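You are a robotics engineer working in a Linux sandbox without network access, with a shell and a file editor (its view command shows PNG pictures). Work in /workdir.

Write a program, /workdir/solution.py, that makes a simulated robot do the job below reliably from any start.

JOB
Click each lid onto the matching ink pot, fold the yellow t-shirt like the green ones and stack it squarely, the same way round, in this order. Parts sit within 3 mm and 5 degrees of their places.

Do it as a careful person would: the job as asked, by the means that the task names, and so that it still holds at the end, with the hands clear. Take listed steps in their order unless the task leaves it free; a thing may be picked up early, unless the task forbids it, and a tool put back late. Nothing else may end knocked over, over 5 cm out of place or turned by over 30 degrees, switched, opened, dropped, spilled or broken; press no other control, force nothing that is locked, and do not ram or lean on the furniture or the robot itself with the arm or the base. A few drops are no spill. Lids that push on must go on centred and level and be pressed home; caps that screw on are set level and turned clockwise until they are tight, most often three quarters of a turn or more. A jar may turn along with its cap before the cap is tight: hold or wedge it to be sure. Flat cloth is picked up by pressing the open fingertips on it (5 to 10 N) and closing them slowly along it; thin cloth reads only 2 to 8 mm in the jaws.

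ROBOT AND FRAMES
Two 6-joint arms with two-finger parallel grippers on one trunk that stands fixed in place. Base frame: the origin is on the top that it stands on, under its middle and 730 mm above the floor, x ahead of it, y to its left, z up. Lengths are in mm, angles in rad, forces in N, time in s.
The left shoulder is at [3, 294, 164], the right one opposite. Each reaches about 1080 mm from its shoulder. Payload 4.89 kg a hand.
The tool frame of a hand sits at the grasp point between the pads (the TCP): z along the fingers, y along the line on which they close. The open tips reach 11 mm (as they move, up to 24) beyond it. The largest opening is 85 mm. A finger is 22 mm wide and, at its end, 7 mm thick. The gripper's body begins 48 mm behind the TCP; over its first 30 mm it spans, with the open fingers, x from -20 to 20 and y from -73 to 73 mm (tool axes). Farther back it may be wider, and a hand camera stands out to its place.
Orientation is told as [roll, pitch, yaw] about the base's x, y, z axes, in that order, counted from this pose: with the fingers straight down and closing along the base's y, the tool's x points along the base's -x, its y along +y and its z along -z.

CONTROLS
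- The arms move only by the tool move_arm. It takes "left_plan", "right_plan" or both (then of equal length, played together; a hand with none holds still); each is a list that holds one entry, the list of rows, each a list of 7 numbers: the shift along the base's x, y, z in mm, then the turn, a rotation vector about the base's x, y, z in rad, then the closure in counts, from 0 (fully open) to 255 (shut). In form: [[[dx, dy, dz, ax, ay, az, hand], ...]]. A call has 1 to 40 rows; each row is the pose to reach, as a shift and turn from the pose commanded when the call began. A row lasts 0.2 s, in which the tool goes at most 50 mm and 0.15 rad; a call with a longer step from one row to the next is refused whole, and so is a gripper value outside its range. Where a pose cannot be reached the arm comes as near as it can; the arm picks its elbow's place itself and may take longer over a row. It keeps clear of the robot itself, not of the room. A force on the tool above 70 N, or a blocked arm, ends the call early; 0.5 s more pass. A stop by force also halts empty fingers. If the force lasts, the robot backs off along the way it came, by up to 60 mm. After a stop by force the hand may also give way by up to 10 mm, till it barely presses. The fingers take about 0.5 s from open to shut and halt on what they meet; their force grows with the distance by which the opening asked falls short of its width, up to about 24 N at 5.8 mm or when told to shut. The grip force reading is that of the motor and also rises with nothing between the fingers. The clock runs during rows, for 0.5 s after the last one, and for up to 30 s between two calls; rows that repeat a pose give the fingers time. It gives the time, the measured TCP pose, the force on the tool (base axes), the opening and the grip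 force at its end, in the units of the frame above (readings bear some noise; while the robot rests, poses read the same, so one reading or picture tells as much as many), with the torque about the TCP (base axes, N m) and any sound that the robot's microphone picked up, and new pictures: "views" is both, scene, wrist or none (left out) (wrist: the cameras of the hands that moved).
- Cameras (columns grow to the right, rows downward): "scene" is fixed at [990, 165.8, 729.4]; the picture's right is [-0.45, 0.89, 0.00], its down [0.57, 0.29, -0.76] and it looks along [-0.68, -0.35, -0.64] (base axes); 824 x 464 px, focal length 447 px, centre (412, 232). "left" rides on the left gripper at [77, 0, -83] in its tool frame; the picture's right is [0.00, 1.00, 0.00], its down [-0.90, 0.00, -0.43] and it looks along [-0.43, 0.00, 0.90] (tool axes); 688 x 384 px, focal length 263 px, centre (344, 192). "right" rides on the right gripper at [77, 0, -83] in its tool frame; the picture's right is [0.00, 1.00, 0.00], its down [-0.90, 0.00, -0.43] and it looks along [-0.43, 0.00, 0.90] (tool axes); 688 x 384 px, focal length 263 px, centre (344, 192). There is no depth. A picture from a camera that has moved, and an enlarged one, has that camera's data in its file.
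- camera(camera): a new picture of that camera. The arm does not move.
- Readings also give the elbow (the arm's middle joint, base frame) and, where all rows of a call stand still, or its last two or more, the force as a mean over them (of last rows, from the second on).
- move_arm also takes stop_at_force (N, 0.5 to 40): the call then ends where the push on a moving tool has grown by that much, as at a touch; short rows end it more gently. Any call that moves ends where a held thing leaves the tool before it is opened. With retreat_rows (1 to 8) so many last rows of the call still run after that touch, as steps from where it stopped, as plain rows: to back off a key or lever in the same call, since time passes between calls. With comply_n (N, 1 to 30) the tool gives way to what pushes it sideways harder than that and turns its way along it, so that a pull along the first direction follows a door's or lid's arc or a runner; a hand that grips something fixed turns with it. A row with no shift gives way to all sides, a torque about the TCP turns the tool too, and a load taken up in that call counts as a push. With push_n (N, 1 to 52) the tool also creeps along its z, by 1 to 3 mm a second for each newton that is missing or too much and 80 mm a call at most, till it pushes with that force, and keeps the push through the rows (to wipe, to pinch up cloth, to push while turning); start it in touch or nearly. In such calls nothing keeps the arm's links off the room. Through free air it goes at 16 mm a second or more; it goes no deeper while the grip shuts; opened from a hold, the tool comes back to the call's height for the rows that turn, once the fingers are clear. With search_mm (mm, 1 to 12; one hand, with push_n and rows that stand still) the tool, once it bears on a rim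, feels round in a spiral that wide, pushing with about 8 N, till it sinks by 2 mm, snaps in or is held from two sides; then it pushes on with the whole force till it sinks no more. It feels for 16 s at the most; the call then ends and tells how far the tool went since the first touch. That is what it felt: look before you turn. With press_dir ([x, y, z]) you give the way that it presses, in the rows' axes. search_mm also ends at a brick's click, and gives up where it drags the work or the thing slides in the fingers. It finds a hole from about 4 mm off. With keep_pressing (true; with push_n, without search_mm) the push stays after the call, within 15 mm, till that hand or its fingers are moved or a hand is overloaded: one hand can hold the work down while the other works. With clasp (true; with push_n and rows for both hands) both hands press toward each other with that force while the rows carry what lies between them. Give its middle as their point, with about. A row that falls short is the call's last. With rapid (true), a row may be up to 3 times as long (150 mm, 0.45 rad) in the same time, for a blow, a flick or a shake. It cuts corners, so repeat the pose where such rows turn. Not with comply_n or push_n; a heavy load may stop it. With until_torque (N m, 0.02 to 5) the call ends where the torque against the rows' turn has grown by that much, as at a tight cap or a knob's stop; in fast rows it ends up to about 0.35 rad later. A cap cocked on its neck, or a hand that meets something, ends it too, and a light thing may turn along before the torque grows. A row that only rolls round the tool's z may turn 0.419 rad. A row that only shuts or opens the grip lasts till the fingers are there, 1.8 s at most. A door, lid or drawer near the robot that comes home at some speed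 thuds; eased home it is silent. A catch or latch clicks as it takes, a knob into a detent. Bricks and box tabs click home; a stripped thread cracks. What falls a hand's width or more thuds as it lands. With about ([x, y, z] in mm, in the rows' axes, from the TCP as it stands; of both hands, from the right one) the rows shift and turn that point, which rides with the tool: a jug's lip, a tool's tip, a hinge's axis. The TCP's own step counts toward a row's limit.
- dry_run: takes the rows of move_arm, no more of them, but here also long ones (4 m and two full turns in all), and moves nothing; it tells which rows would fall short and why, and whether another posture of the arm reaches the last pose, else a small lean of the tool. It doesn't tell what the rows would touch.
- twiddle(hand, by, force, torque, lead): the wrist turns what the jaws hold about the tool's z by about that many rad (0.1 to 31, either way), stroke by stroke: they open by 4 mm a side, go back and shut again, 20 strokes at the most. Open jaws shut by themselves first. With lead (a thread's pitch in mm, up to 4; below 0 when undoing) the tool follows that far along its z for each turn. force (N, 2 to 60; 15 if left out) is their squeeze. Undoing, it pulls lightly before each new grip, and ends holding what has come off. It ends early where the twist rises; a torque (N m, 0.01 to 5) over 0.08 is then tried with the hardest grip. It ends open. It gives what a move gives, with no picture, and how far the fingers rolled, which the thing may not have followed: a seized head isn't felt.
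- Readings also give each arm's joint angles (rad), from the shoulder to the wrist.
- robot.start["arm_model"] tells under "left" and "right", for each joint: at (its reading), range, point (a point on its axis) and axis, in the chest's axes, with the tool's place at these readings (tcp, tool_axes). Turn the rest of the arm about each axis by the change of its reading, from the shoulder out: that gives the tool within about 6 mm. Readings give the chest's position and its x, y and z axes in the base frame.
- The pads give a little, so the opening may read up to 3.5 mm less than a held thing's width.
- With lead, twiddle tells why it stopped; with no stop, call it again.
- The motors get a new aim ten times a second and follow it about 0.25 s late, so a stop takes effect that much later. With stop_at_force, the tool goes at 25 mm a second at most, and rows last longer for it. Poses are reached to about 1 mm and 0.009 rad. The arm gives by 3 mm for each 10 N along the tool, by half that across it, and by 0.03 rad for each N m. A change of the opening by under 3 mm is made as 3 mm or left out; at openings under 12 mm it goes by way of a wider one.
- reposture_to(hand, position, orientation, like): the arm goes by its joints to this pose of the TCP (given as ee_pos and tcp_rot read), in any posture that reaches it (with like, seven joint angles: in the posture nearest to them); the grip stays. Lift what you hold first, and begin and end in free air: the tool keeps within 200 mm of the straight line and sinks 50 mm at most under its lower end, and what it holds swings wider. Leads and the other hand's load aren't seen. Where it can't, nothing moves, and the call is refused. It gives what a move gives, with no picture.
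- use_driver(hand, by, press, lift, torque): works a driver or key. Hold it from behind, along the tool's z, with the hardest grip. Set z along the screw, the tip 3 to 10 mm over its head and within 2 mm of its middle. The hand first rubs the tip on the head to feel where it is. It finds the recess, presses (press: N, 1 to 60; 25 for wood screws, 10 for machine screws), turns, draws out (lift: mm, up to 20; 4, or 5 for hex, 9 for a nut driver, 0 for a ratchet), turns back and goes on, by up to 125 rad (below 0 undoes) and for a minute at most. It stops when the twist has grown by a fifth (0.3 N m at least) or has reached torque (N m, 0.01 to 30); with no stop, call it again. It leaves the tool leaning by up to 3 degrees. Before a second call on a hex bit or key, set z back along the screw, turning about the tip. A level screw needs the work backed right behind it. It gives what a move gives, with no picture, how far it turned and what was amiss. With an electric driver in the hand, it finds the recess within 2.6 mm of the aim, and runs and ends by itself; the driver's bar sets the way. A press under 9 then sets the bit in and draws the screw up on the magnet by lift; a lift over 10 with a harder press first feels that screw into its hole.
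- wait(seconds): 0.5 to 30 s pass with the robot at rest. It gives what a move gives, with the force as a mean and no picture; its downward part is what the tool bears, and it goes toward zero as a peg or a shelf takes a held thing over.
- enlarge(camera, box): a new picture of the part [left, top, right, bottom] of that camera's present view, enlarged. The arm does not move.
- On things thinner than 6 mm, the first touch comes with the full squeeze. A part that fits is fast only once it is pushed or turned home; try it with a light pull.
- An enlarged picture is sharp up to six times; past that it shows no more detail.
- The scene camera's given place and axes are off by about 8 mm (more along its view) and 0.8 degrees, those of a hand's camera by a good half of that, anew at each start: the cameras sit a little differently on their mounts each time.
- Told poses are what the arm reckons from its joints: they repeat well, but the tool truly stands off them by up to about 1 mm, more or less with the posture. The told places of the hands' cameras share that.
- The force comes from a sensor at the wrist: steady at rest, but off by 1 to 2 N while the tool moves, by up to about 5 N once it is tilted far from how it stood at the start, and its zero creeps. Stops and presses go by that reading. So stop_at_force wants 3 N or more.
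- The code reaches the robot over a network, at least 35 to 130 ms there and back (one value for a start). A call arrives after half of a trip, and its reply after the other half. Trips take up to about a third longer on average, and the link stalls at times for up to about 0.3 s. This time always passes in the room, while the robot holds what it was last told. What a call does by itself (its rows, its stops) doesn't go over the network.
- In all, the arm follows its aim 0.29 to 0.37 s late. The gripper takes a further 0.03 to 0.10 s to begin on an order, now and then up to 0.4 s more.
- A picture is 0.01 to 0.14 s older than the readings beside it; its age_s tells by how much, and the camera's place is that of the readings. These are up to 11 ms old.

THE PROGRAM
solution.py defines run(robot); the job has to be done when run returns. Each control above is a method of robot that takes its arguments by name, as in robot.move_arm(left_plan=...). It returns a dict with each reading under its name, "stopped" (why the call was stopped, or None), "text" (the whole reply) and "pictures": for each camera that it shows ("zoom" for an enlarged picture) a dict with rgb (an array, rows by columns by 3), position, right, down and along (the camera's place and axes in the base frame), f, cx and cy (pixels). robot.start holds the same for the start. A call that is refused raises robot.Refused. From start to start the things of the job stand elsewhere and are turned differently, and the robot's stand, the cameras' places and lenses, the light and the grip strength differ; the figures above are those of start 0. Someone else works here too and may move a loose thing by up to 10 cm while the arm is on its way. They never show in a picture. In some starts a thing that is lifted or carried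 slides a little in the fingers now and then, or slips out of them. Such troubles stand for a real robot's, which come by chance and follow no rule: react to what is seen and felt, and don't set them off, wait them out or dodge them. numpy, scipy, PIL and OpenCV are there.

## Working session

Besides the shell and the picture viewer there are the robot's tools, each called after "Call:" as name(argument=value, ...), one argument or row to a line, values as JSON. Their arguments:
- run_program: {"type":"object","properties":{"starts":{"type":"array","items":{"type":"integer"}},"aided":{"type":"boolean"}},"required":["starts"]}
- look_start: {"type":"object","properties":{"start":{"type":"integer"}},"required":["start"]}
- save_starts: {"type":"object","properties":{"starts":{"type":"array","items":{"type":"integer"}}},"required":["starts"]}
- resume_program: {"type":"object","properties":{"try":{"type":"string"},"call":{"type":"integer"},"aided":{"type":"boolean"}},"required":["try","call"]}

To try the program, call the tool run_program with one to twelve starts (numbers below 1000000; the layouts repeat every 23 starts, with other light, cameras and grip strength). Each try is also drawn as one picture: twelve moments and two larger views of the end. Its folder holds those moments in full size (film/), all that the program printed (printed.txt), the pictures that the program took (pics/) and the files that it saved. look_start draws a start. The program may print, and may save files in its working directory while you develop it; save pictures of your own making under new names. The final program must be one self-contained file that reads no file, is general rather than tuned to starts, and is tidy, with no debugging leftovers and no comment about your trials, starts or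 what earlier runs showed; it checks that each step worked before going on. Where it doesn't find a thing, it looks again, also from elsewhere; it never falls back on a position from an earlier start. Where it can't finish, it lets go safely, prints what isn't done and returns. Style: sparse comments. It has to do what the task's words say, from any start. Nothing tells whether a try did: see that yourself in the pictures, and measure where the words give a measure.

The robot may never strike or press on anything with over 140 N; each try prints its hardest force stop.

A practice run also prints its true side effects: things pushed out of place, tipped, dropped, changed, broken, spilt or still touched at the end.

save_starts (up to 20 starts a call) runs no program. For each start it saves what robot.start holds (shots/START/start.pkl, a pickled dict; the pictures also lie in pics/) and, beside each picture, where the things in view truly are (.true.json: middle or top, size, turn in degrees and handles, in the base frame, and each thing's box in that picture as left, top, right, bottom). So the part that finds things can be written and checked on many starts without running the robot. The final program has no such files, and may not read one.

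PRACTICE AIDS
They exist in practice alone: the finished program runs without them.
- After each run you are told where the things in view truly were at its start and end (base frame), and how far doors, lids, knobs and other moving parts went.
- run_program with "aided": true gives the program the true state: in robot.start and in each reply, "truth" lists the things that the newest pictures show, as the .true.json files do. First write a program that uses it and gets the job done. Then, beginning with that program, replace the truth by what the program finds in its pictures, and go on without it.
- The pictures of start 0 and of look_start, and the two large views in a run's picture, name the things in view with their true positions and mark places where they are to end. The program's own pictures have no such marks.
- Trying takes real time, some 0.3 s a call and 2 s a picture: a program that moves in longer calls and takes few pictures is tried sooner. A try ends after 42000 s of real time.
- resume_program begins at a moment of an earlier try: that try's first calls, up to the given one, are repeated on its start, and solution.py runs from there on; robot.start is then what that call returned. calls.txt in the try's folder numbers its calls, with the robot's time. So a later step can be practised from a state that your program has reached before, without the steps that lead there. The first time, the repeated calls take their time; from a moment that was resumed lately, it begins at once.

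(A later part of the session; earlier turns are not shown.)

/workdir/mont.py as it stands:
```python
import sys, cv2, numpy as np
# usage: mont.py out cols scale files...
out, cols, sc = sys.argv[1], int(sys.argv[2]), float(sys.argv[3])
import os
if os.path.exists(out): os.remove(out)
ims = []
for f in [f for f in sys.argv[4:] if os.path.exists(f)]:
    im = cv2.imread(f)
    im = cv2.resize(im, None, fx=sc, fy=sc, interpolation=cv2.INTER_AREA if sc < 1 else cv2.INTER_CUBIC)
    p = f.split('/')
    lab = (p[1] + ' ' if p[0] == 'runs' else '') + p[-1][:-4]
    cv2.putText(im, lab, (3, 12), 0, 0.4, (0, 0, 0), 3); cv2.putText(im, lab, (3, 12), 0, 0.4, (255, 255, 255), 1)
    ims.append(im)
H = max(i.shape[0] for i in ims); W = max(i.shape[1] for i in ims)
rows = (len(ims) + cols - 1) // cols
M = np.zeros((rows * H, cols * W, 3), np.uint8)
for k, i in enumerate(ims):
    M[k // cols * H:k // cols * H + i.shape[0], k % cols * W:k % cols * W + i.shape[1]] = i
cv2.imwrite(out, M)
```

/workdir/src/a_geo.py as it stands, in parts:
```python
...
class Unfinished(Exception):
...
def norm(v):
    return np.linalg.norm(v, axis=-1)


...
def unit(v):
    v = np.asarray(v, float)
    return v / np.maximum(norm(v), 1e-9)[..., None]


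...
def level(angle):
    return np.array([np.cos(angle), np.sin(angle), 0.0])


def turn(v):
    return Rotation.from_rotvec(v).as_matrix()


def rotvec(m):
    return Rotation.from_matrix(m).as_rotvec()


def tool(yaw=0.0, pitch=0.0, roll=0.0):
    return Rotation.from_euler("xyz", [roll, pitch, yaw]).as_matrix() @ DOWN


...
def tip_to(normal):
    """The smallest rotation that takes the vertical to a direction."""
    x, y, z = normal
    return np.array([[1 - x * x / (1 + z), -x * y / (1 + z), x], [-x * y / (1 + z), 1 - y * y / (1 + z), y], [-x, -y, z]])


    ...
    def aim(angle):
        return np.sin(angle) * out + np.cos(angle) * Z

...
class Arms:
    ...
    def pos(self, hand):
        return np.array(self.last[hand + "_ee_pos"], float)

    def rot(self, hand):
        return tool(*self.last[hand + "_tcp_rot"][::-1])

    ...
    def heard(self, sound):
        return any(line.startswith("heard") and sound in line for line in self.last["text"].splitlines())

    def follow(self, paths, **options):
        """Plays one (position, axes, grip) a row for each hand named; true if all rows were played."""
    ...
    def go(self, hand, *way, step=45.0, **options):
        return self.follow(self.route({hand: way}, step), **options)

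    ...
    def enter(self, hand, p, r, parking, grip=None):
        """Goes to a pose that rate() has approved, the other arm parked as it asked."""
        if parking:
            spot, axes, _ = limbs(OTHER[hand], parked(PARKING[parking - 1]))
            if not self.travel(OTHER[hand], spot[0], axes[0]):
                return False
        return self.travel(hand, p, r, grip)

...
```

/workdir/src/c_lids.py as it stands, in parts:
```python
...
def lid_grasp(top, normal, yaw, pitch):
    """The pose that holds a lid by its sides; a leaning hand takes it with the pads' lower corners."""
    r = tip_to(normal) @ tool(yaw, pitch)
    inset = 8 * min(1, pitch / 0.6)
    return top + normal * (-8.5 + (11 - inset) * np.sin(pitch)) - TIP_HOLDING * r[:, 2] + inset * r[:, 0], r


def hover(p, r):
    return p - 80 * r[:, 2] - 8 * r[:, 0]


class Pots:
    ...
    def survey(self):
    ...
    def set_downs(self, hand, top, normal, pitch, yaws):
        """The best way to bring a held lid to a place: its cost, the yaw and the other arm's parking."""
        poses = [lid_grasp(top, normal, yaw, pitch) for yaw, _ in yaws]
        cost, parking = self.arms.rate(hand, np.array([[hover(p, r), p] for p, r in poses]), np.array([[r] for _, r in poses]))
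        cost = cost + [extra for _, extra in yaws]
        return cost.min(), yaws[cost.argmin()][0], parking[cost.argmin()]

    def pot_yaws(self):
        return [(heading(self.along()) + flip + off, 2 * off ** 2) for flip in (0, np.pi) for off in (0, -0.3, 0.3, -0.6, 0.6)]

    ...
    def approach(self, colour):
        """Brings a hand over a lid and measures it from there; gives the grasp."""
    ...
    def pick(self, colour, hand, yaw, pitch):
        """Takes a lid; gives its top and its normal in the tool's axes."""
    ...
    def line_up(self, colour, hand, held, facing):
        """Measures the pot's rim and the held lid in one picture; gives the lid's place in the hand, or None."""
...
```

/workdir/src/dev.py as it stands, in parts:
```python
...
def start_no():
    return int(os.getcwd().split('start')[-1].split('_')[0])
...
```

```bash
cd /workdir; for s in 13 15; do echo == $s; grep -v "study" runs/014_start$s/log.txt | sed 's/array//g' | cut -c1-170 | head -62; done
```

```text
== 13
[72] lid black black right [570.4 180.8  17.4] 0.7 0.67 err (([ 0.4, -0.2,  0.9]), 0)
[80] picked right [0. 0.] 35.9 []
[85] seat black rim [ 0.5 -0.4  0.5] 6.6 0.73 lid [-1.5 -0.5  1.8] [ 0.8 -0.6] 0.57 err (([ 1.6, -0. , -0.8]), 0) (([ 1. , -2.6, 16.9]), 8)
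[92] touch True 4.5 [0.4 0.3 4.5] F [0.7 0.8 0.9] T [-20. -50. -10.] []
[100] touch True 5.1 [ 1.4 -2.   4.8] F [ 0.  -0.1  0.1] T [0. 0. 0.] []
[108] touch True -0.3 [ 0.9  0.8 -0.3] F [-1.1  0.5  1.3] T [-50. -70. -10.] []
[120] press right 0.0 26 [ 0.4  2.7 -3.4] [-2.8  2.4 26.8] ['heard: snap']
[126] lid purple purple right [644.4 186.9  17.2] 1.1 0.6 err (([ 0.3, -0.1,  0.7]), 0)
[134] picked right [345.   0.] 36.3 []
[140] seat purple rim [ 0.7 -0.9 -0.3] 8.5 1.0 lid [-1.5  0.2 -0.8] [1.1 1.6] 0.57 err (([ 1.5, -0.3, -0.9]), 6) (([ 0.8, -3.2, 15.1]), 8)
[146] touch True 6.5 [ 0.5 -0.4  6.5] F [0.4 0.  0.9] T [ 20. -30. -20.] []
[152] touch True 7.6 [1.8 0.5 7.7] F [ 0.2 -0.5  1. ] T [ 30. -10.  10.] []
[158] touch True 8.1 [1.8 1.9 8.4] F [ 0.2 -0.7  0.2] T [100. -30. -10.] []
[164] touch True 7.8 [2.1 3.8 8.4] F [-0.1  0.2  0.5] T [-90. -40.   0.] []
[171] seat purple rim [ 0.2 -0.1 -0.6] 8.4 1.0 lid [-0.1 -0.1 -0.3] [-0.1  0.4] 0.57 err (([ 1.6, -0.2, -0.7]), 9) (([ 0.9, -3.3, 14.5]), 8)
[178] touch True 6.8 [ 0.8 -1.1  6.7] F [1.1 0.3 0.5] T [-30.  70.  30.] []
[184] touch True 8.6 [-1.4 -2.   8.5] F [-0.1 -0.1  0.8] T [-30. -60.  10.] []
[190] touch True 7.3 [ 0.2 -1.9  7.1] F [ 0.6  0.  -0.3] T [ 30. -10.  10.] []
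[197] touch True 1.6 [-0.3  0.2  1.7] F [ 0.1 -0.2  1.4] T [-50. -70. -10.] []
[208] press right 0.0 26 [ 0.9  3.7 -2.9] [-2.6  2.2 25.6] ['heard: snap']
[215] lid red red right [410.7 188.2  18. ] 4.0 0.65 err (([0.3, 0.1, 1.6]), 0)
[222] picked right [0. 0.] 35.9 []
[227] seat red rim [ 0.1 -0.3 -0.8] 8.4 1.0 lid [-2.8  0.  -0.9] [1.2 2. ] 0.59 err (([ 1.9,  0.1, -0.4]), 8) (([ 1.1, -2.3, 13.6]), 8)
[233] touch True 7.9 [ 0.3 -1.3  7.8] F [0.1 0.2 0.7] T [-30. -40.  10.] []
[239] touch True 7.0 [ 1.7 -2.2  6.8] F [ 0.1 -0.7  0.2] T [60. 10.  0.] []
[246] touch True 5.4 [ 1.2 -0.6  5.4] F [-0.9  0.2 -0.2] T [-10. -60.   0.] []
[252] touch True 7.7 [ 3.5 -0.1  7.7] F [-0.2 -0.2  1.2] T [ 10. -30.  10.] []
[259] seat red rim [ 0.1 -0.1 -0.5] 7.9 1.0 lid [-0.1 -0.  -0.6] [-1.3  0.2] 0.59 err (([ 1.4, -0.2, -0.4]), 10) (([ 1.2, -2.4, 13.1]), 8)
[266] touch True 6.9 [ 0.5 -0.7  6.9] F [-0.1 -0.1 -0.2] T [ 20. -30.   0.] []
[272] touch True 8.8 [ 2.4 -0.   8.8] F [-0.5 -1.1  0.5] T [ 100. -110.   10.] []
[278] touch True 8.9 [2.8 0.9 9.1] F [ 0.2 -0.2  1.3] T [ 20. -30.  10.] []
[284] touch True 9.0 [4.3 2.3 9.3] F [ 0.3 -0.4  0.7] T [ 0. 10. 30.] []
[299] seat red rim [-3.   1.2 -1. ] 9.5 1.0 lid [ 0.5  0.3 -0.3] [-1.  -1.4] 0.62 err (([-1.8,  0.8,  0.2]), 7) (([-1.8, -1.3, 13.1]), 8)
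[307] touch True 4.7 [-0.4 -0.4  4.6] F [-0.2 -0.5  1.2] T [10. 10. 10.] []
[313] touch True 10.6 [-0.9  0.4 10.7] F [0.2 0.3 0.8] T [-20.   0.  10.] []
[320] touch True 4.3 [-1.  -0.6  4.2] F [ 0.6 -0.2  0.9] T [-50. -50.  20.] []
[325] touch True 9.7 [-1.3 -2.1  9.4] F [-0.1 -0.1  0.4] T [  0. -10. -10.] []
[332] seat red rim [ 0.1  0.2 -0.3] 8.7 1.0 lid [-0.1  0.1  0.3] [0.  0.5] 0.64 err (([-1.5,  0.8, -0.2]), 8) (([-0.7, -1.1, 12.9]), 8)
[338] touch True 10.0 [-0.8 -0.8  9.9] F [ 0.1  0.  -0.8] T [ 10.  10. -10.] []
[344] touch True 9.8 [-1.9  0.2  9.8] F [-0.1  0.2  0.8] T [-80.  10.   0.] []
[351] touch True 4.2 [-1.4 -0.7  4. ] F [ 0.9 -0.1  2. ] T [-40.  30. -10.] []
[358] touch True 9.6 [-3.4 -1.9  9.2] F [ 0.3 -0.2  0.8] T [ 10.   0. -20.] []
[372] lid red red right [484.1 -62.   12.1] 0.9 0.7 err (([0.2, 0. , 1.6]), 0)
[379] picked right [165.   0.] 36.3 []
[383] seat red rim [-0.9 -0.5 -0.2] 8.8 1.0 lid [-0.5  0.3  1.6] [-2.2  1.7] 0.63 err (([-1.2,  0.9,  0.2]), 9) (([-1.6, -1.6, 12.7]), 8)
[390] touch True 4.2 [-0.4 -0.3  4.2] F [-0.1  0.1  0.1] T [-30. -10.   0.] []
[397] touch True 10.2 [-0.1 -2.9  9.9] F [ 0.2 -0.3  0.7] T [30.  0. 10.] []
[403] touch True 9.0 [-0.4 -0.9  8.9] F [-0.3  0.1  0.7] T [-60. -30. -10.] []
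[409] touch True 10.6 [ 0.3 -2.7 10.4] F [ 0.3  0.1 -0.1] T [-30.  30.  10.] []
[416] seat red rim [-0.1  0.1 -0.3] 9.2 1.0 lid [-0.5 -0.1  0.9] [4.9 0.1] 0.62 err (([-1.7,  1. , -0.3]), 8) (([-1.7, -1.4, 12.4]), 8)
[421] touch True 8.8 [-0.2 -1.1  8.8] F [-0.1 -0.3  0.3] T [ 10.   0. -10.] []
[427] touch True 10.1 [-0.6  1.1 10.4] F [-0.4 -0.3  0.7] T [ 20. -80.   0.] []
[432] touch True 9.6 [ 1.3  0.8 10. ] F [-0.3 -0.1  0.1] T [ 20. -70.  10.] []
[437] touch True 9.8 [ 3.3  1.5 10.4] F [0.  0.3 1.2] T [-80.   0.   0.] []
[444] seat red rim [ 0.4 -0.1 -0.2] 9.0 1.0 lid [ 0.6  0.3 -0.9] [-0.1  0. ] 0.62 err (([-1.8,  0.6, -0.1]), 8) (([-1.3, -0.5, 12.1]), 8)
[451] touch True 4.3 [ 0.1 -1.2  4.2] F [-0.3 -0.2  1.6] T [-10.   0.   0.] []
[456] touch True 9.1 [-0.1 -1.8  9. ] F [-0.2  0.4  0.3] T [-80. -30. -10.] []
[461] touch True 10.6 [ 0.4 -3.7 10.3] F [ 0.1 -0.7  1.3] T [90.  0. 20.] []
[466] touch True 9.8 [ 0.7 -2.3  9.7] F [-0.2 -0.2  1.3] T [40.  0. 20.] []
[474] seat red rim [0.2 0.4 0.1] 8.6 1.0 lid [-0.  -0.2  0.8] [1.  0.2] 0.63 err (([-1.7,  1.4,  0. ]), 10) (([-1.1, -0.1, 12.2]), 8)
[479] touch True 9.2 [-0.7 -0.7  9.2] F [ 0.3 -0.6  0.2] T [20. 60. 20.] []
[484] touch True 9.4 [-2.2 -0.9  9.2] F [-0.1  0.5 -0.2] T [-70. -10. -20.] []
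== 15
[95] lid purple purple right [210.7 312.   18.1] 0.9 0.63 err (([-1.2, -0. ,  1.6]), 0)
[101] lid purple purple right [211.7 312.2  14.7] 5.0 0.64 err (([-0.6, -0.2, -1.8]), 0)
[109] picked right [225.   14.3] 35.9 []
[119] seat purple rim [-0.4  0.3 -0.9] 1.7 1.0 lid [-1.1  0.1 -0. ] [0.3 1.3] 0.6 err (([ 0.1,  0.6, -2. ]), 0) (([28.9, 43.8, 13.3]), 0)
[128] touch True 0.2 [-0.5  0.2  0.2] F [0.  0.  0.5] T [30. 20.  0.] []
[156] press left 0.0 26 [ 1.6 -2.1 -1. ] [ 3.2  0.1 25.8] ['heard: snap']
[164] lid red red left [-32.8 201.3  15.4] 12.9 0.64 err (([0.2, 0. , 1.1]), 14)
[167] lid red red left [-32.7 200.7  15.9] 16.0 0.65 err (([ 0.3, -0.1,  1.6]), 14)
[176] picked left [225.   0.] 35.5 []
[181] seat red rim [-0.2 -0.9 -0.3] 4.5 1.0 lid [-0.5  0.2  1.6] [ 2.7 -1.8] 0.58 err (([ 0.1, -0.8, -0.7]), 2) (([28.4, 43. , 14.1]), 0)
[189] touch True 1.8 [0.1 0.5 1.8] F [ 0.2 -0.2  1.1] T [ 10.  10. -30.] []
[199] press left 0.0 26 [ 1.9 -1.8 -2.2] [ 0.  -1.2 26.1] ['heard: snap']
[206] lid blue blue left [205.7 401.8  16.9] 2.3 0.63 err (([0.7, 0. , 0.4]), 0)
[215] picked left [345.  43.] 36.3 []
[222] seat blue rim [0.6 1.1 0.1] 0.8 1.0 lid [-1.5  0.5 -0.9] [-0.3  0.3] 0.65 err (([0.7, 0.2, 0.4]), 5) (([28.8, 44.2, 14.7]), 0)
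[228] touch True 8.5 [-0.   0.9  8.5] F [ 0.5 -0.3 -0.3] T [60. 70. 70.] []
[234] touch True 7.9 [-1.   0.9  7.9] F [ 0.5 -0.2  0.3] T [-20.  60.  50.] []
[240] touch True 9.0 [-3.   1.4  9. ] F [-0.3 -0.7  1.2] T [-20. -40. -30.] []
[246] touch True 7.3 [-0.7  0.3  7.3] F [-0.4 -0.3  0.7] T [-40. -40. -20.] []
[253] seat blue rim [-0.5  0.3 -0.1] 1.0 0.98 lid [-0.   0.2  0.6] [-0.3 -0.7] 0.66 err (([ 0.8, -0.1, -0.2]), 4) (([28.3, 44.6, 14.6]), 0)
[260] touch True 7.6 [-0.4  0.   7.6] F [ 0.4 -0.3 -0.3] T [80. 20. 20.] []
[266] touch True 7.1 [-1.1  1.9  7.1] F [ 0.2 -0.1  0.2] T [ 0. 30. 20.] []
[273] touch True 7.5 [-2.3  2.2  7.5] F [ 0.2  0.5 -0.6] T [ 20. -70. -40.] []
[281] touch True 3.8 [-0.5  1.8  3.8] F [-0.3  0.2  1.9] T [-60. -10.   0.] []
[289] seat blue rim [-0.9 -0.1 -0.1] 0.9 1.0 lid [-1.6  0.2  0.1] [-8.5  0.5] 0.62 err (([ 0.7,  0.7, -1.3]), 13) (([28.4, 44.5, 14.5]), 0)
[300] touch True -0.1 [ 0.2 -0.7 -0.1] F [ 0.1 -1.1 -1.7] T [ 10. -50. -10.] []
[315] press left 0.0 26 [-0.2  0.2 -0.6] [-5.   4.8 25.2] ['heard: snap']
[321] lid green green left [ 27.6 272.   17.1] 0.7 0.63 err (([ 0.6, -0. ,  0.6]), 0)
[329] picked left [240.  43.] 35.9 []
[342] seat green rim [ 0.4 -0.6  0.1] 0.7 1.0 lid [-0.7  0.5  1. ] [-0.9 -1.1] 0.62 err (([ 0.5, -0.6,  0.2]), 0) (([28.3, 43.5, 14.9]), 0)
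[351] touch True 1.0 [ 0.4 -0.4  1. ] F [ 0.3 -0.4  1.4] T [-10.  10.  10.] []
[380] press right 0.0 26 [ 0.5  0.4 -2.6] [-2.7 -7.1 25.7] ['heard: snap']
[389] lid black black right [ 96.5 303.1  15.5] 1.1 0.68 err (([ 0.4,  0.2, -1. ]), 0)
[397] picked right [315.  43.] 36.3 []
[403] seat black rim [ 0.5 -1.4  0. ] 0.1 0.0 lid [2.1 0.5 3.7] [-4.   0.9] 0.63 err (([ 0.8,  1.5, -3. ]), 0) (([29.3, 41.7, 15. ]), 0)
[412] seat black rim [-2.2  0.7  0. ] 0.1 0.0 lid [2.4 0.4 3.5] [-8.5 -0.5] 0.62 err (([ 0.2,  1.4, -2.2]), 0) (([25.6, 43.9, 14.5]), 0)
[423] seat black rim [-1.1  1.2  0. ] 0.1 0.0 lid [2.6 0.5 2.6] [-12.5  -0.9] 0.62 err (([ 0.2,  1.8, -1.5]), 0) (([26.9, 44.6, 14.5]), 0)
[443] seat black rim [-0.5  0.1 -0. ] 0.0 0.0 lid [ 2.6 -0.2  3.4] [-0.2 -0. ] 0.62 err (([ 0. , -0.1, -2.5]), 0) (([27.2, 42.7, 14.5]), 0)
[465] lid black black right [224.7 106.8   7.6] 4.9 0.58 err (([ 0.4,  0.4, -2.9]), 0)
[473] picked right [60.  14.3] 36.3 []
[484] seat black rim [-4.4 -6.   0. ] 0.5 0.1 lid [1.3 0.2 0.3] [1.1 0.7] 0.62 err (([-0.5,  0.2, -2.7]), 0) (([22.5, 38.4, 14.5]), 0)
[496] seat black rim [-3.6 -6.   0. ] 0.3 0.08 lid [ 1.7 -0.1  0.3] [1.3 0.8] 0.61 err (([ 0. , -0.2, -2.9]), 0) (([23. , 38.3, 14.5]), 0)
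[518] seat black rim [ 0.6 -0.1 -0. ] 0.0 0.0 lid [1.7 0.5 0.3] [ 1.7 -0.4] 0.66 err (([ 0.2,  0.1, -2.4]), 0) (([27.9, 43.9, 14.5]), 0)
[547] seat black rim [-1.6 -7.2  0. ] 0.2 0.08 lid [1.3 0.2 0.5] [1.3 0. ] 0.61 err (([-0.7, -0.3, -3. ]), 0) (([25.6, 37. , 14.5]), 0)
[568] lid black black right [228.  112.    7.4] 3.3 0.59 err (([ 0.8,  0.8, -3.1]), 0)
[577] picked right [60.  14.3] 36.3 []
[591] seat black rim [-2.9 -7.   0. ] 0.5 0.12 lid [1.1 0.3 0.1] [2.4 0.8] 0.61 err (([-0.2, -0.4, -2.4]), 0) (([24.2, 37.2, 14.5]), 0)
[602] seat black rim [-4.  -5.4  0. ] 0.5 0.12 lid [1.4 0.1 0.2] [ 2.2 -0.2] 0.61 err (([ 0.7,  0.5, -2.6]), 0) (([22.6, 38.8, 14.5]), 0)
[622] seat black rim [-1.3 -1.3 -0. ] 0.0 0.0 lid [1.5 0.2 0.2] [ 2.2 -0.6] 0.66 err (([-0.1,  0.1, -2.5]), 0) (([25.4, 43.2, 14.5]), 0)
[655] seat black rim [-4.1 -5.9  0. ] 0.5 0.12 lid [1.  0.1 0.1] [ 2.1 -0.2] 0.6 err (([ 0.2, -0.4, -2.8]), 0) (([22.8, 38.2, 14.5]), 0)
[676] lid black black right [227.3 111.3   7.7] 19.1 0.61 err (([ 1.2,  1.8, -2.5]), 0)
[679] lid black black right [227.8 112.1   9.2] 1.3 0.6 err (([ 0.8,  1. , -1.3]), 0)
[683] lid black black right [227.7 112.    7.6] 2.8 0.58 err (([ 0.5,  0.8, -2.9]), 0)
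[690] picked right [60.  14.3] 36.3 []
[701] seat black rim [-1.  -2.2  0. ] 0.1 0.0 lid [0.4 0.1 0.1] [2.2 1. ] 0.6 err (([-0.6, -0.5, -2.8]), 0) (([25.8, 42.2, 14.5]), 0)
[712] seat black rim [-2.4 -7.3  0. ] 0.4 0.1 lid [ 0.7  0.5 -0.2] [1.8 0.3] 0.61 err (([ 0.5, -0.4, -1.9]), 0) (([24.5, 37.2, 14.5]), 0)
[733] seat black rim [-0.9 -0.1 -0. ] 0.0 0.0 lid [ 0.8  0.3 -0.1] [ 1.9 -0.2] 0.65 err (([ 0.6,  0.6, -2.7]), 0) (([25.9, 44.3, 14.5]), 0)
[766] seat black rim [-2.2 -7.1  0. ] 0.6 0.1 lid [0.7 0.2 0.4] [1.9 0. ] 0.61 err (([-0.4, -0.2, -2.2]), 0) (([24.6, 37.4, 14.5]), 0)
[786] lid black black right [226.8 112.2   7.8] 4.1 0.59 err (([ 0.5,  1. , -2.7]), 0)
[792] picked right [60.  14.3] 36.3 []
[803] seat black rim [-3.6 -6.5  0. ] 0.6 0.1 lid [ 1.   0.3 -0.1] [ 1.4 -0. ] 0.6 err (([-0.4, -0.5, -2.4]), 0) (([23.5, 37.8, 14.5]), 0)
[815] seat black rim [-5.3 -5.5  0. ] 0.6 0.07 lid [1.1 0.4 0.4] [2.1 0.6] 0.62 err (([-0.5, -0.3, -2.9]), 0) (([22. , 38.8, 14.5]), 0)
```

```bash
cd /workdir; cat > src/l5.py <<'E'
def run(robot):
    A = Arms(robot)
    P = Pots(A)
    P.survey()
    colour = P.order[1]
    hand, yaw, pitch, _, relay = P.approach(colour)
    held, facing = P.pick(colour, hand, yaw, pitch)
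    mode = {17: 'push', 1: 'tilt', 9: 'rock', 13: 'tilt', 22: 'comply'}[start_no()]
    for off in ([0, 0], [1, 0], [0, 1], [-1.5, 0], [0, -1.5], [2, 0], [0, 2], [-2, 0], [0, -2], [3, 0], [0, 3], [-3, 0], [0, -3]):
        _, yaw, parking = P.set_downs(hand, P.pots[colour] + 3 * Z, P.normal, pitch, P.pot_yaws())
        p, r = lid_grasp(P.pots[colour] + 3 * Z, P.normal, yaw, pitch)
        A.enter(hand, hover(p, r), r, parking)
        before = P.pots[colour].copy(); f0 = facing
        global say
        old, say = say, lambda *a: None
        held, facing = P.line_up(colour, hand, held, facing)
        say = old
        n = P.normal
        r = tip_to(n) @ tool(yaw, pitch)
        r = turn(r[:, 1] * (np.cross(r @ facing, n) @ r[:, 1])) @ r
        top = P.pots[colour] + 3 * n + r @ [*off, 0]
        p = top - r @ held
        A.go(hand, (p + 20 * n, r), *[(p + 12 * n, r)] * 3)
        fix = np.cross(n, np.cross(A.pos(hand) - p, n)).clip(-1.5, 1.5)
        H = lambda: round(float((A.pos(hand) + A.rot(hand) @ held - top) @ n), 1)
        out = []
        if mode != 'tilt':
            A.go(hand, (p - fix + 11 * n, r), (p - fix - 8 * n, r), step=2, stop_at_force=3.5)
            out.append(H())
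        if mode == 'push' and H() > 3:
            A.follow({hand: [(*A.aim[hand], 255)] * 5}, push_n=9, press_dir=(-n).tolist())
        if mode == 'comply' and H() > 3:
            A.follow({hand: [(*A.aim[hand], 255)] * 8}, push_n=9, comply_n=1.5)
        if mode == 'rock' and H() > 3:
            c = A.aim[hand][0] + r @ (held + [0, 0, 10])
            rows = []
            for k, a in enumerate(np.arange(16) * np.pi / 4):
                rr = turn(0.07 * (k < 14) * (r @ level(a))) @ r
                rows.append((c - rr @ (held + [0, 0, 10]), rr, 255))
            A.follow({hand: rows}, push_n=5, press_dir=(-n).tolist())
        if mode == 'tilt':
            u = unit(np.cross(r[:, 1], r @ facing))
            def pose(back, h, a):
                rr = turn(np.cross(n, u) * a) @ r
                low = top - fix - 10 * n + 18 * u + back * u + h * n
                return low - rr @ r.T @ (18 * u - 10 * n) - rr @ held, rr
            A.go(hand, pose(4, 12, 0.2))
            A.go(hand, pose(4, 4, 0.2), pose(-1.5, 4, 0.2), pose(-1.5, 4, 0.1), pose(-1.5, 4, 0.0), pose(-1.5, -8, 0.0), step=1.5, stop_at_force=5)
            out.append(round(float(np.degrees(norm(rotvec(A.rot(hand) @ r.T)))), 1))
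        say(mode, off, out, H(), 'strip moved', (P.pots[colour] - before)[:2], 'turned', np.degrees(facing - f0)[0].round(1), A.heard('snap'))
        if A.heard('snap'): return
        A.go(hand, (A.pos(hand) + 30 * n, None))
E
cat src/a_geo.py src/b_ink.py src/c_lids.py src/dev.py src/l5.py > solution.py
```

```text
(no output)
```

Call:
run_program(
  starts=[17,1,9,22,13],
)

```text
start 17: the program ran to its end; ended at 151 s after 101 calls; force stops 0; side effects: ink lid purple is still touched; picture: runs/015_start17/film.png
truly, at the start (base frame, mm): ink pot strip middle [608.0, 71.0, 21.0], turned 74.0 degrees; green pot lid middle [576.0, 208.0, 10.0], turned 67.0 degrees; blue pot lid middle [753.0, 117.0, 11.0], turned 74.0 degrees; red pot lid middle [515.0, 224.0, 10.0], turned 174.0 degrees; purple pot lid middle [692.0, 134.0, 11.0], turned 74.0 degrees; black pot lid middle [641.0, 187.0, 10.0], turned -6.0 degrees; yellow t-shirt middle [347.0, -614.0, 33.0], its own corners (two of the hem, then the upper outer ends) [[298.0, -603.0, 1.0], [363.0, -599.0, 1.0], [430.0, -588.0, 1.0], [287.0, -659.0, 1.0]], the middle of its top edge [389.0, -606.0, 40.0], 18% lying open; inking mat middle [620.0, 112.0, 3.0], turned 74.0 degrees; folded green t-shirt middle [663.0, -640.0, 31.0], turned 89.0 degrees; folded green t-shirt middle [664.0, -641.0, 10.0], turned 86.0 degrees
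truly, at the end (base frame, mm): ink pot strip middle [603.0, 71.0, 21.0], turned 74.0 degrees; green pot lid middle [576.0, 208.0, 10.0], turned 67.0 degrees; blue pot lid middle [753.0, 117.0, 11.0], turned 74.0 degrees; red pot lid middle [515.0, 224.0, 11.0], turned 175.0 degrees; purple pot lid middle [552.0, 83.0, 70.0], turned 72.0 degrees; black pot lid middle [641.0, 187.0, 11.0], turned -5.0 degrees; yellow t-shirt middle [347.0, -614.0, 33.0], its own corners (two of the hem, then the upper outer ends) [[298.0, -603.0, 1.0], [363.0, -599.0, 1.0], [430.0, -588.0, 1.0], [287.0, -659.0, 1.0]], the middle of its top edge [389.0, -606.0, 40.0], 18% lying open; inking mat middle [620.0, 112.0, 3.0], turned 74.0 degrees

start 1: the program ran to its end; ended at 185 s after 103 calls; force stops 0; side effects: ink lid purple is still touched; picture: runs/015_start1/film.png
truly, at the start (base frame, mm): ink pot strip middle [530.0, 91.0, 21.0], turned 93.0 degrees; green pot lid middle [462.0, 211.0, 10.0], turned -52.0 degrees; blue pot lid middle [652.0, 180.0, 11.0], turned 93.0 degrees; red pot lid middle [373.0, 165.0, 11.0], turned -83.0 degrees; purple pot lid middle [589.0, 178.0, 11.0], turned 93.0 degrees; black pot lid middle [531.0, 165.0, 11.0], turned 26.0 degrees; yellow t-shirt middle [280.0, -581.0, 33.0], its own corners (two of the hem, then the upper outer ends) [[230.0, -579.0, 1.0], [294.0, -563.0, 1.0], [357.0, -540.0, 1.0], [229.0, -636.0, 1.0]], the middle of its top edge [321.0, -566.0, 40.0], 19% lying open; inking mat middle [528.0, 133.0, 3.0], turned 93.0 degrees; folded green t-shirt middle [564.0, -623.0, 31.0], turned 83.0 degrees; folded green t-shirt middle [566.0, -620.0, 10.0], turned 81.0 degrees
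truly, at the end (base frame, mm): ink pot strip middle [514.0, 89.0, 21.0], turned 93.0 degrees; green pot lid middle [462.0, 212.0, 10.0], turned -52.0 degrees; blue pot lid middle [652.0, 180.0, 11.0], turned 93.0 degrees; red pot lid middle [372.0, 165.0, 11.0], turned -83.0 degrees; purple pot lid middle [462.0, 86.0, 65.0], turned 106.0 degrees; black pot lid middle [531.0, 165.0, 11.0], turned 26.0 degrees; yellow t-shirt middle [280.0, -581.0, 33.0], its own corners (two of the hem, then the upper outer ends) [[230.0, -579.0, 1.0], [294.0, -563.0, 1.0], [357.0, -540.0, 1.0], [229.0, -636.0, 1.0]], the middle of its top edge [321.0, -566.0, 40.0], 19% lying open; inking mat middle [528.0, 133.0, 3.0], turned 93.0 degrees

start 9: the program ran to its end; ended at 196 s after 110 calls; force stops 0; side effects: ink lid red is still touched; picture: runs/015_start9/film.png
truly, at the start (base frame, mm): ink pot strip middle [683.0, 73.0, 21.0], turned -82.0 degrees; green pot lid middle [756.0, 159.0, 11.0], turned 53.0 degrees; blue pot lid middle [761.0, 234.0, 9.0], turned 130.0 degrees; red pot lid middle [498.0, 161.0, 11.0], turned -51.0 degrees; purple pot lid middle [670.0, 220.0, 11.0], turned -82.0 degrees; black pot lid middle [623.0, 185.0, 11.0], turned 94.0 degrees; yellow t-shirt middle [355.0, -662.0, 33.0], its own corners (two of the hem, then the upper outer ends) [[306.0, -651.0, 1.0], [371.0, -647.0, 1.0], [437.0, -636.0, 1.0], [295.0, -707.0, 1.0]], the middle of its top edge [397.0, -654.0, 39.0], 18% lying open; inking mat middle [626.0, 143.0, 3.0], turned 94.0 degrees
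truly, at the end (base frame, mm): ink pot strip middle [681.0, 73.0, 21.0], turned -81.0 degrees; green pot lid middle [756.0, 159.0, 11.0], turned 53.0 degrees; blue pot lid middle [761.0, 233.0, 10.0], turned 130.0 degrees; red pot lid middle [681.0, 70.0, 71.0], turned -37.0 degrees; purple pot lid middle [670.0, 221.0, 11.0], turned -82.0 degrees; black pot lid middle [623.0, 184.0, 11.0], turned 94.0 degrees; yellow t-shirt middle [355.0, -662.0, 33.0], its own corners (two of the hem, then the upper outer ends) [[306.0, -651.0, 1.0], [371.0, -647.0, 1.0], [437.0, -636.0, 1.0], [295.0, -707.0, 1.0]], the middle of its top edge [397.0, -654.0, 39.0], 18% lying open; inking mat middle [626.0, 143.0, 3.0], turned 94.0 degrees

start 22: the program ran to its end; ended at 177 s after 111 calls; force stops 0; side effects: ink lid red is still touched; picture: runs/015_start22/film.png
truly, at the start (base frame, mm): ink pot strip middle [675.0, 71.0, 21.0], turned 94.0 degrees; green pot lid middle [470.0, 73.0, 10.0], turned -93.0 degrees; blue pot lid middle [753.0, 210.0, 10.0], turned 44.0 degrees; red pot lid middle [537.0, 198.0, 11.0], turned -166.0 degrees; purple pot lid middle [680.0, 164.0, 11.0], turned -64.0 degrees; black pot lid middle [487.0, 135.0, 11.0], turned 73.0 degrees; yellow t-shirt middle [357.0, -609.0, 33.0], its own corners (two of the hem, then the upper outer ends) [[319.0, -577.0, 1.0], [378.0, -603.0, 1.0], [442.0, -623.0, 1.0], [283.0, -621.0, 1.0]], the middle of its top edge [398.0, -621.0, 40.0], 19% lying open; inking mat middle [623.0, 132.0, 3.0], turned 89.0 degrees
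truly, at the end (base frame, mm): ink pot strip middle [671.0, 71.0, 21.0], turned 94.0 degrees; green pot lid middle [470.0, 73.0, 10.0], turned -92.0 degrees; blue pot lid middle [753.0, 210.0, 10.0], turned 43.0 degrees; red pot lid middle [672.0, 68.0, 70.0], turned -162.0 degrees; purple pot lid middle [680.0, 164.0, 11.0], turned -64.0 degrees; black pot lid middle [487.0, 135.0, 11.0], turned 73.0 degrees; yellow t-shirt middle [357.0, -609.0, 33.0], its own corners (two of the hem, then the upper outer ends) [[319.0, -577.0, 1.0], [378.0, -603.0, 1.0], [442.0, -623.0, 1.0], [283.0, -621.0, 1.0]], the middle of its top edge [398.0, -621.0, 40.0], 19% lying open; inking mat middle [623.0, 132.0, 3.0], turned 89.0 degrees

start 13: the program ran to its end; ended at 189 s after 107 calls; force stops 0; side effects: ink lid purple is still touched; picture: runs/015_start13/film.png
truly, at the start (base frame, mm): ink pot strip middle [527.0, 63.0, 21.0], turned 80.0 degrees; green pot lid middle [478.0, 179.0, 11.0], turned 126.0 degrees; blue pot lid middle [725.0, 151.0, 9.0], turned 110.0 degrees; red pot lid middle [410.0, 188.0, 11.0], turned -160.0 degrees; purple pot lid middle [644.0, 187.0, 11.0], turned -167.0 degrees; black pot lid middle [570.0, 181.0, 11.0], turned -73.0 degrees; yellow t-shirt middle [301.0, -618.0, 33.0], its own corners (two of the hem, then the upper outer ends) [[252.0, -607.0, 1.0], [317.0, -603.0, 1.0], [383.0, -591.0, 1.0], [241.0, -663.0, 1.0]], the middle of its top edge [343.0, -610.0, 40.0], 18% lying open; folded green t-shirt middle [610.0, -588.0, 31.0], turned 94.0 degrees; inking mat middle [560.0, 142.0, 3.0], turned 90.0 degrees; folded green t-shirt middle [609.0, -594.0, 10.0], turned 92.0 degrees
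truly, at the end (base frame, mm): ink pot strip middle [504.0, 60.0, 20.0], turned 80.0 degrees; green pot lid middle [478.0, 178.0, 11.0], turned 126.0 degrees; blue pot lid middle [724.0, 151.0, 9.0], turned 110.0 degrees; red pot lid middle [410.0, 188.0, 11.0], turned -160.0 degrees; purple pot lid middle [454.0, 61.0, 70.0], turned -176.0 degrees; black pot lid middle [570.0, 181.0, 11.0], turned -73.0 degrees; yellow t-shirt middle [301.0, -618.0, 33.0], its own corners (two of the hem, then the upper outer ends) [[252.0, -607.0, 1.0], [317.0, -603.0, 1.0], [383.0, -591.0, 1.0], [241.0, -663.0, 1.0]], the middle of its top edge [343.0, -610.0, 40.0], 18% lying open; inking mat middle [560.0, 142.0, 3.0], turned 90.0 degrees
```

```bash
cd /workdir; for s in 17 22 9 1 13; do echo == $s; grep  "strip moved" runs/015_start$s/log.txt | sed 's/strip moved//' | cut -c1-170; done
```

```text
== 17
[85] push [0, 0] [0.9] 0.9  [ 0.4 -0.3] turned 0.3 False
[94] push [1, 0] [0.7] 0.7  [0.3 0. ] turned -0.1 False
[104] push [0, 1] [0.5] 0.5  [-1.3  0.5] turned 0.5 False
[116] push [-1.5, 0] [7.2] 1.0  [-0.3  0.8] turned -0.5 False
[129] push [0, -1.5] [7.1] -0.5  [ 0.5 -0.2] turned -5.8 False
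[142] push [2, 0] [7.1] 0.5  [-1.8 -0.4] turned -0.3 False
[155] push [0, 2] [7.6] 7.3  [-1.5  0.6] turned 6.5 False
[167] push [-2, 0] [7.9] 6.5  [ 0.1 -0.1] turned -0.6 False
[179] push [0, -2] [7.6] 0.6  [-0.1  0. ] turned -5.3 False
[193] push [3, 0] [7.7] 3.3  [-0.4 -1.7] turned 1.2 False
[206] push [0, 3] [7.0] 6.7  [-0.9  0.3] turned 12.5 False
[220] push [-3, 0] [7.1] 6.9  [ 0.2 -0.2] turned 0.2 False
[233] push [0, -3] [7.0] 6.8  [ 0.1 -0.2] turned -0.1 False
== 22
[114] comply [0, 0] [-1.2] -1.2  [ 1.1 -0. ] turned 1.6 False
[131] comply [1, 0] [6.9] 6.3  [-0.8  0. ] turned 0.2 False
[149] comply [0, 1] [6.2] 0.4  [ 0.3 -0. ] turned 1.3 False
[165] comply [-1.5, 0] [6.3] 0.7  [-1.1  0.6] turned -1.1 False
[181] comply [0, -1.5] [8.4] 1.2  [ 0. -0.] turned 1.2 False
[198] comply [2, 0] [8.4] 7.9  [-1.2 -1.1] turned -0.4 False
[215] comply [0, 2] [9.1] 8.7  [0.1 0.2] turned 0.4 False
[231] comply [-2, 0] [6.0] 1.4  [0. 0.] turned 1.0 False
[247] comply [0, -2] [8.7] 8.2  [-0.7  0.1] turned -1.2 False
[262] comply [3, 0] [8.8] 8.3  [ 0.2 -0.2] turned 0.2 False
[278] comply [0, 3] [8.6] 8.2  [-0.   0.2] turned 0.8 False
[295] comply [-3, 0] [8.0] 7.7  [-0.1 -0.1] turned 0.7 False
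[311] comply [0, -3] [8.7] 8.2  [-0.   0.4] turned 0.1 False
== 9
[110] rock [0, 0] [-1.1] -1.1  [0.8 0.2] turned 1.0 False
[130] rock [1, 0] [6.5] -0.8  [-0.7 -0.2] turned 0.6 False
[140] rock [0, 1] [0.7] 0.7  [-0.9 -0. ] turned 0.9 False
[158] rock [-1.5, 0] [7.5] 0.6  [0. 0.] turned 0.2 False
[176] rock [0, -1.5] [7.6] 0.4  [1.6 0.3] turned 0.1 False
[197] rock [2, 0] [7.4] 0.7  [ 0.3 -0.3] turned 1.3 False
[221] rock [0, 2] [7.9] 7.0  [-1.5  0.2] turned 1.6 False
[241] rock [-2, 0] [7.5] 1.3  [-0.2  0.5] turned -3.5 False
[261] rock [0, -2] [7.5] 0.9  [1.3 0.2] turned -3.1 False
[281] rock [3, 0] [7.7] 4.5  [-0.2 -0.3] turned 0.3 False
[304] rock [0, 3] [7.8] 7.2  [-1.3 -0.3] turned 8.1 False
[326] rock [-3, 0] [8.1] 6.7  [0.1 0.5] turned 0.7 False
[345] rock [0, -3] [8.7] 8.8  [0.1 0.2] turned -8.4 False
== 1
[90] tilt [0, 0] [0.2] 1.4  [ 1.3 -0.8] turned 0.0 False
[109] tilt [1, 0] [0.6] 1.6  [-0.9  0.2] turned -0.3 False
[129] tilt [0, 1] [0.4] 1.7  [-1.4  0.3] turned 0.9 False
[148] tilt [-1.5, 0] [0.3] 1.6  [-1.8  0.8] turned 0.2 False
[166] tilt [0, -1.5] [0.3] 2.0  [0.2 0.2] turned -0.5 False
[184] tilt [2, 0] [0.2] 2.3  [-1.9 -0.6] turned -0.9 False
[200] tilt [0, 2] [11.0] 8.1  [-3.4  0.6] turned -0.1 False
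[219] tilt [-2, 0] [0.3] 1.6  [-0.   0.1] turned 1.6 False
[239] tilt [0, -2] [0.4] 1.9  [0.2 0.3] turned 0.5 False
[258] tilt [3, 0] [0.4] 1.9  [-1.3 -2. ] turned -1.2 False
[273] tilt [0, 3] [11.1] 9.7  [-4.2 -0.1] turned -0.7 False
[295] tilt [-3, 0] [5.3] 6.5  [-0.4  0.2] turned 1.7 False
[315] tilt [0, -3] [0.4] 1.8  [-0.   0.2] turned -2.3 False
== 13
[104] tilt [0, 0] [0.2] -0.1  [ 0.2 -0.6] turned 2.0 False
[123] tilt [1, 0] [0.2] 1.0  [-2.4 -0. ] turned -0.1 False
[144] tilt [0, 1] [0.2] 1.4  [-2.8  0.2] turned -0.3 False
[158] tilt [-1.5, 0] [11.7] 9.1  [-1.7 -0. ] turned -0.2 False
[176] tilt [0, -1.5] [0.4] 1.6  [ 0.1 -0.1] turned 0.2 False
[195] tilt [2, 0] [0.3] 1.1  [-2.2 -1. ] turned -0.4 False
[215] tilt [0, 2] [0.2] 1.3  [-3.6  0.4] turned 0.8 False
[234] tilt [-2, 0] [0.2] 1.6  [-1. -0.] turned -0.6 False
[252] tilt [0, -2] [0.0] 1.1  [-0.1 -0.1] turned 0.2 False
[271] tilt [3, 0] [0.2] 1.4  [-2.2 -2.1] turned -0.3 False
[295] tilt [0, 3] [0.3] 1.9  [-4.   0.7] turned 0.4 False
[311] tilt [-3, 0] [4.7] 6.5  [-1.3 -0.4] turned -0.9 False
[330] tilt [0, -3] [6.9] 7.1  [-0.  -0.2] turned 0.6 False
```

```bash
cd /workdir; head -2 runs/014_start15/log.txt | cut -c1-200; python mont.py tmp/m.png 3 0.7 $(ls runs/014_start15/pics/*left.png runs/014_start15/pics/*right.png | sort | sed -n 3,11p)
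```

```text
[39] study left 6 42 [ 4.7 -3.2 -0.5] [0.9 0.7] [ 83.9 122.2  35.5] [28.3 43.6  0.1] 4
[83] study right 6 48 [-5.3 -3.8 -7.8] [-0.5 -0.9] [ 84.6 122.3  35.2] [28.1 43.7  0.2] 4
```

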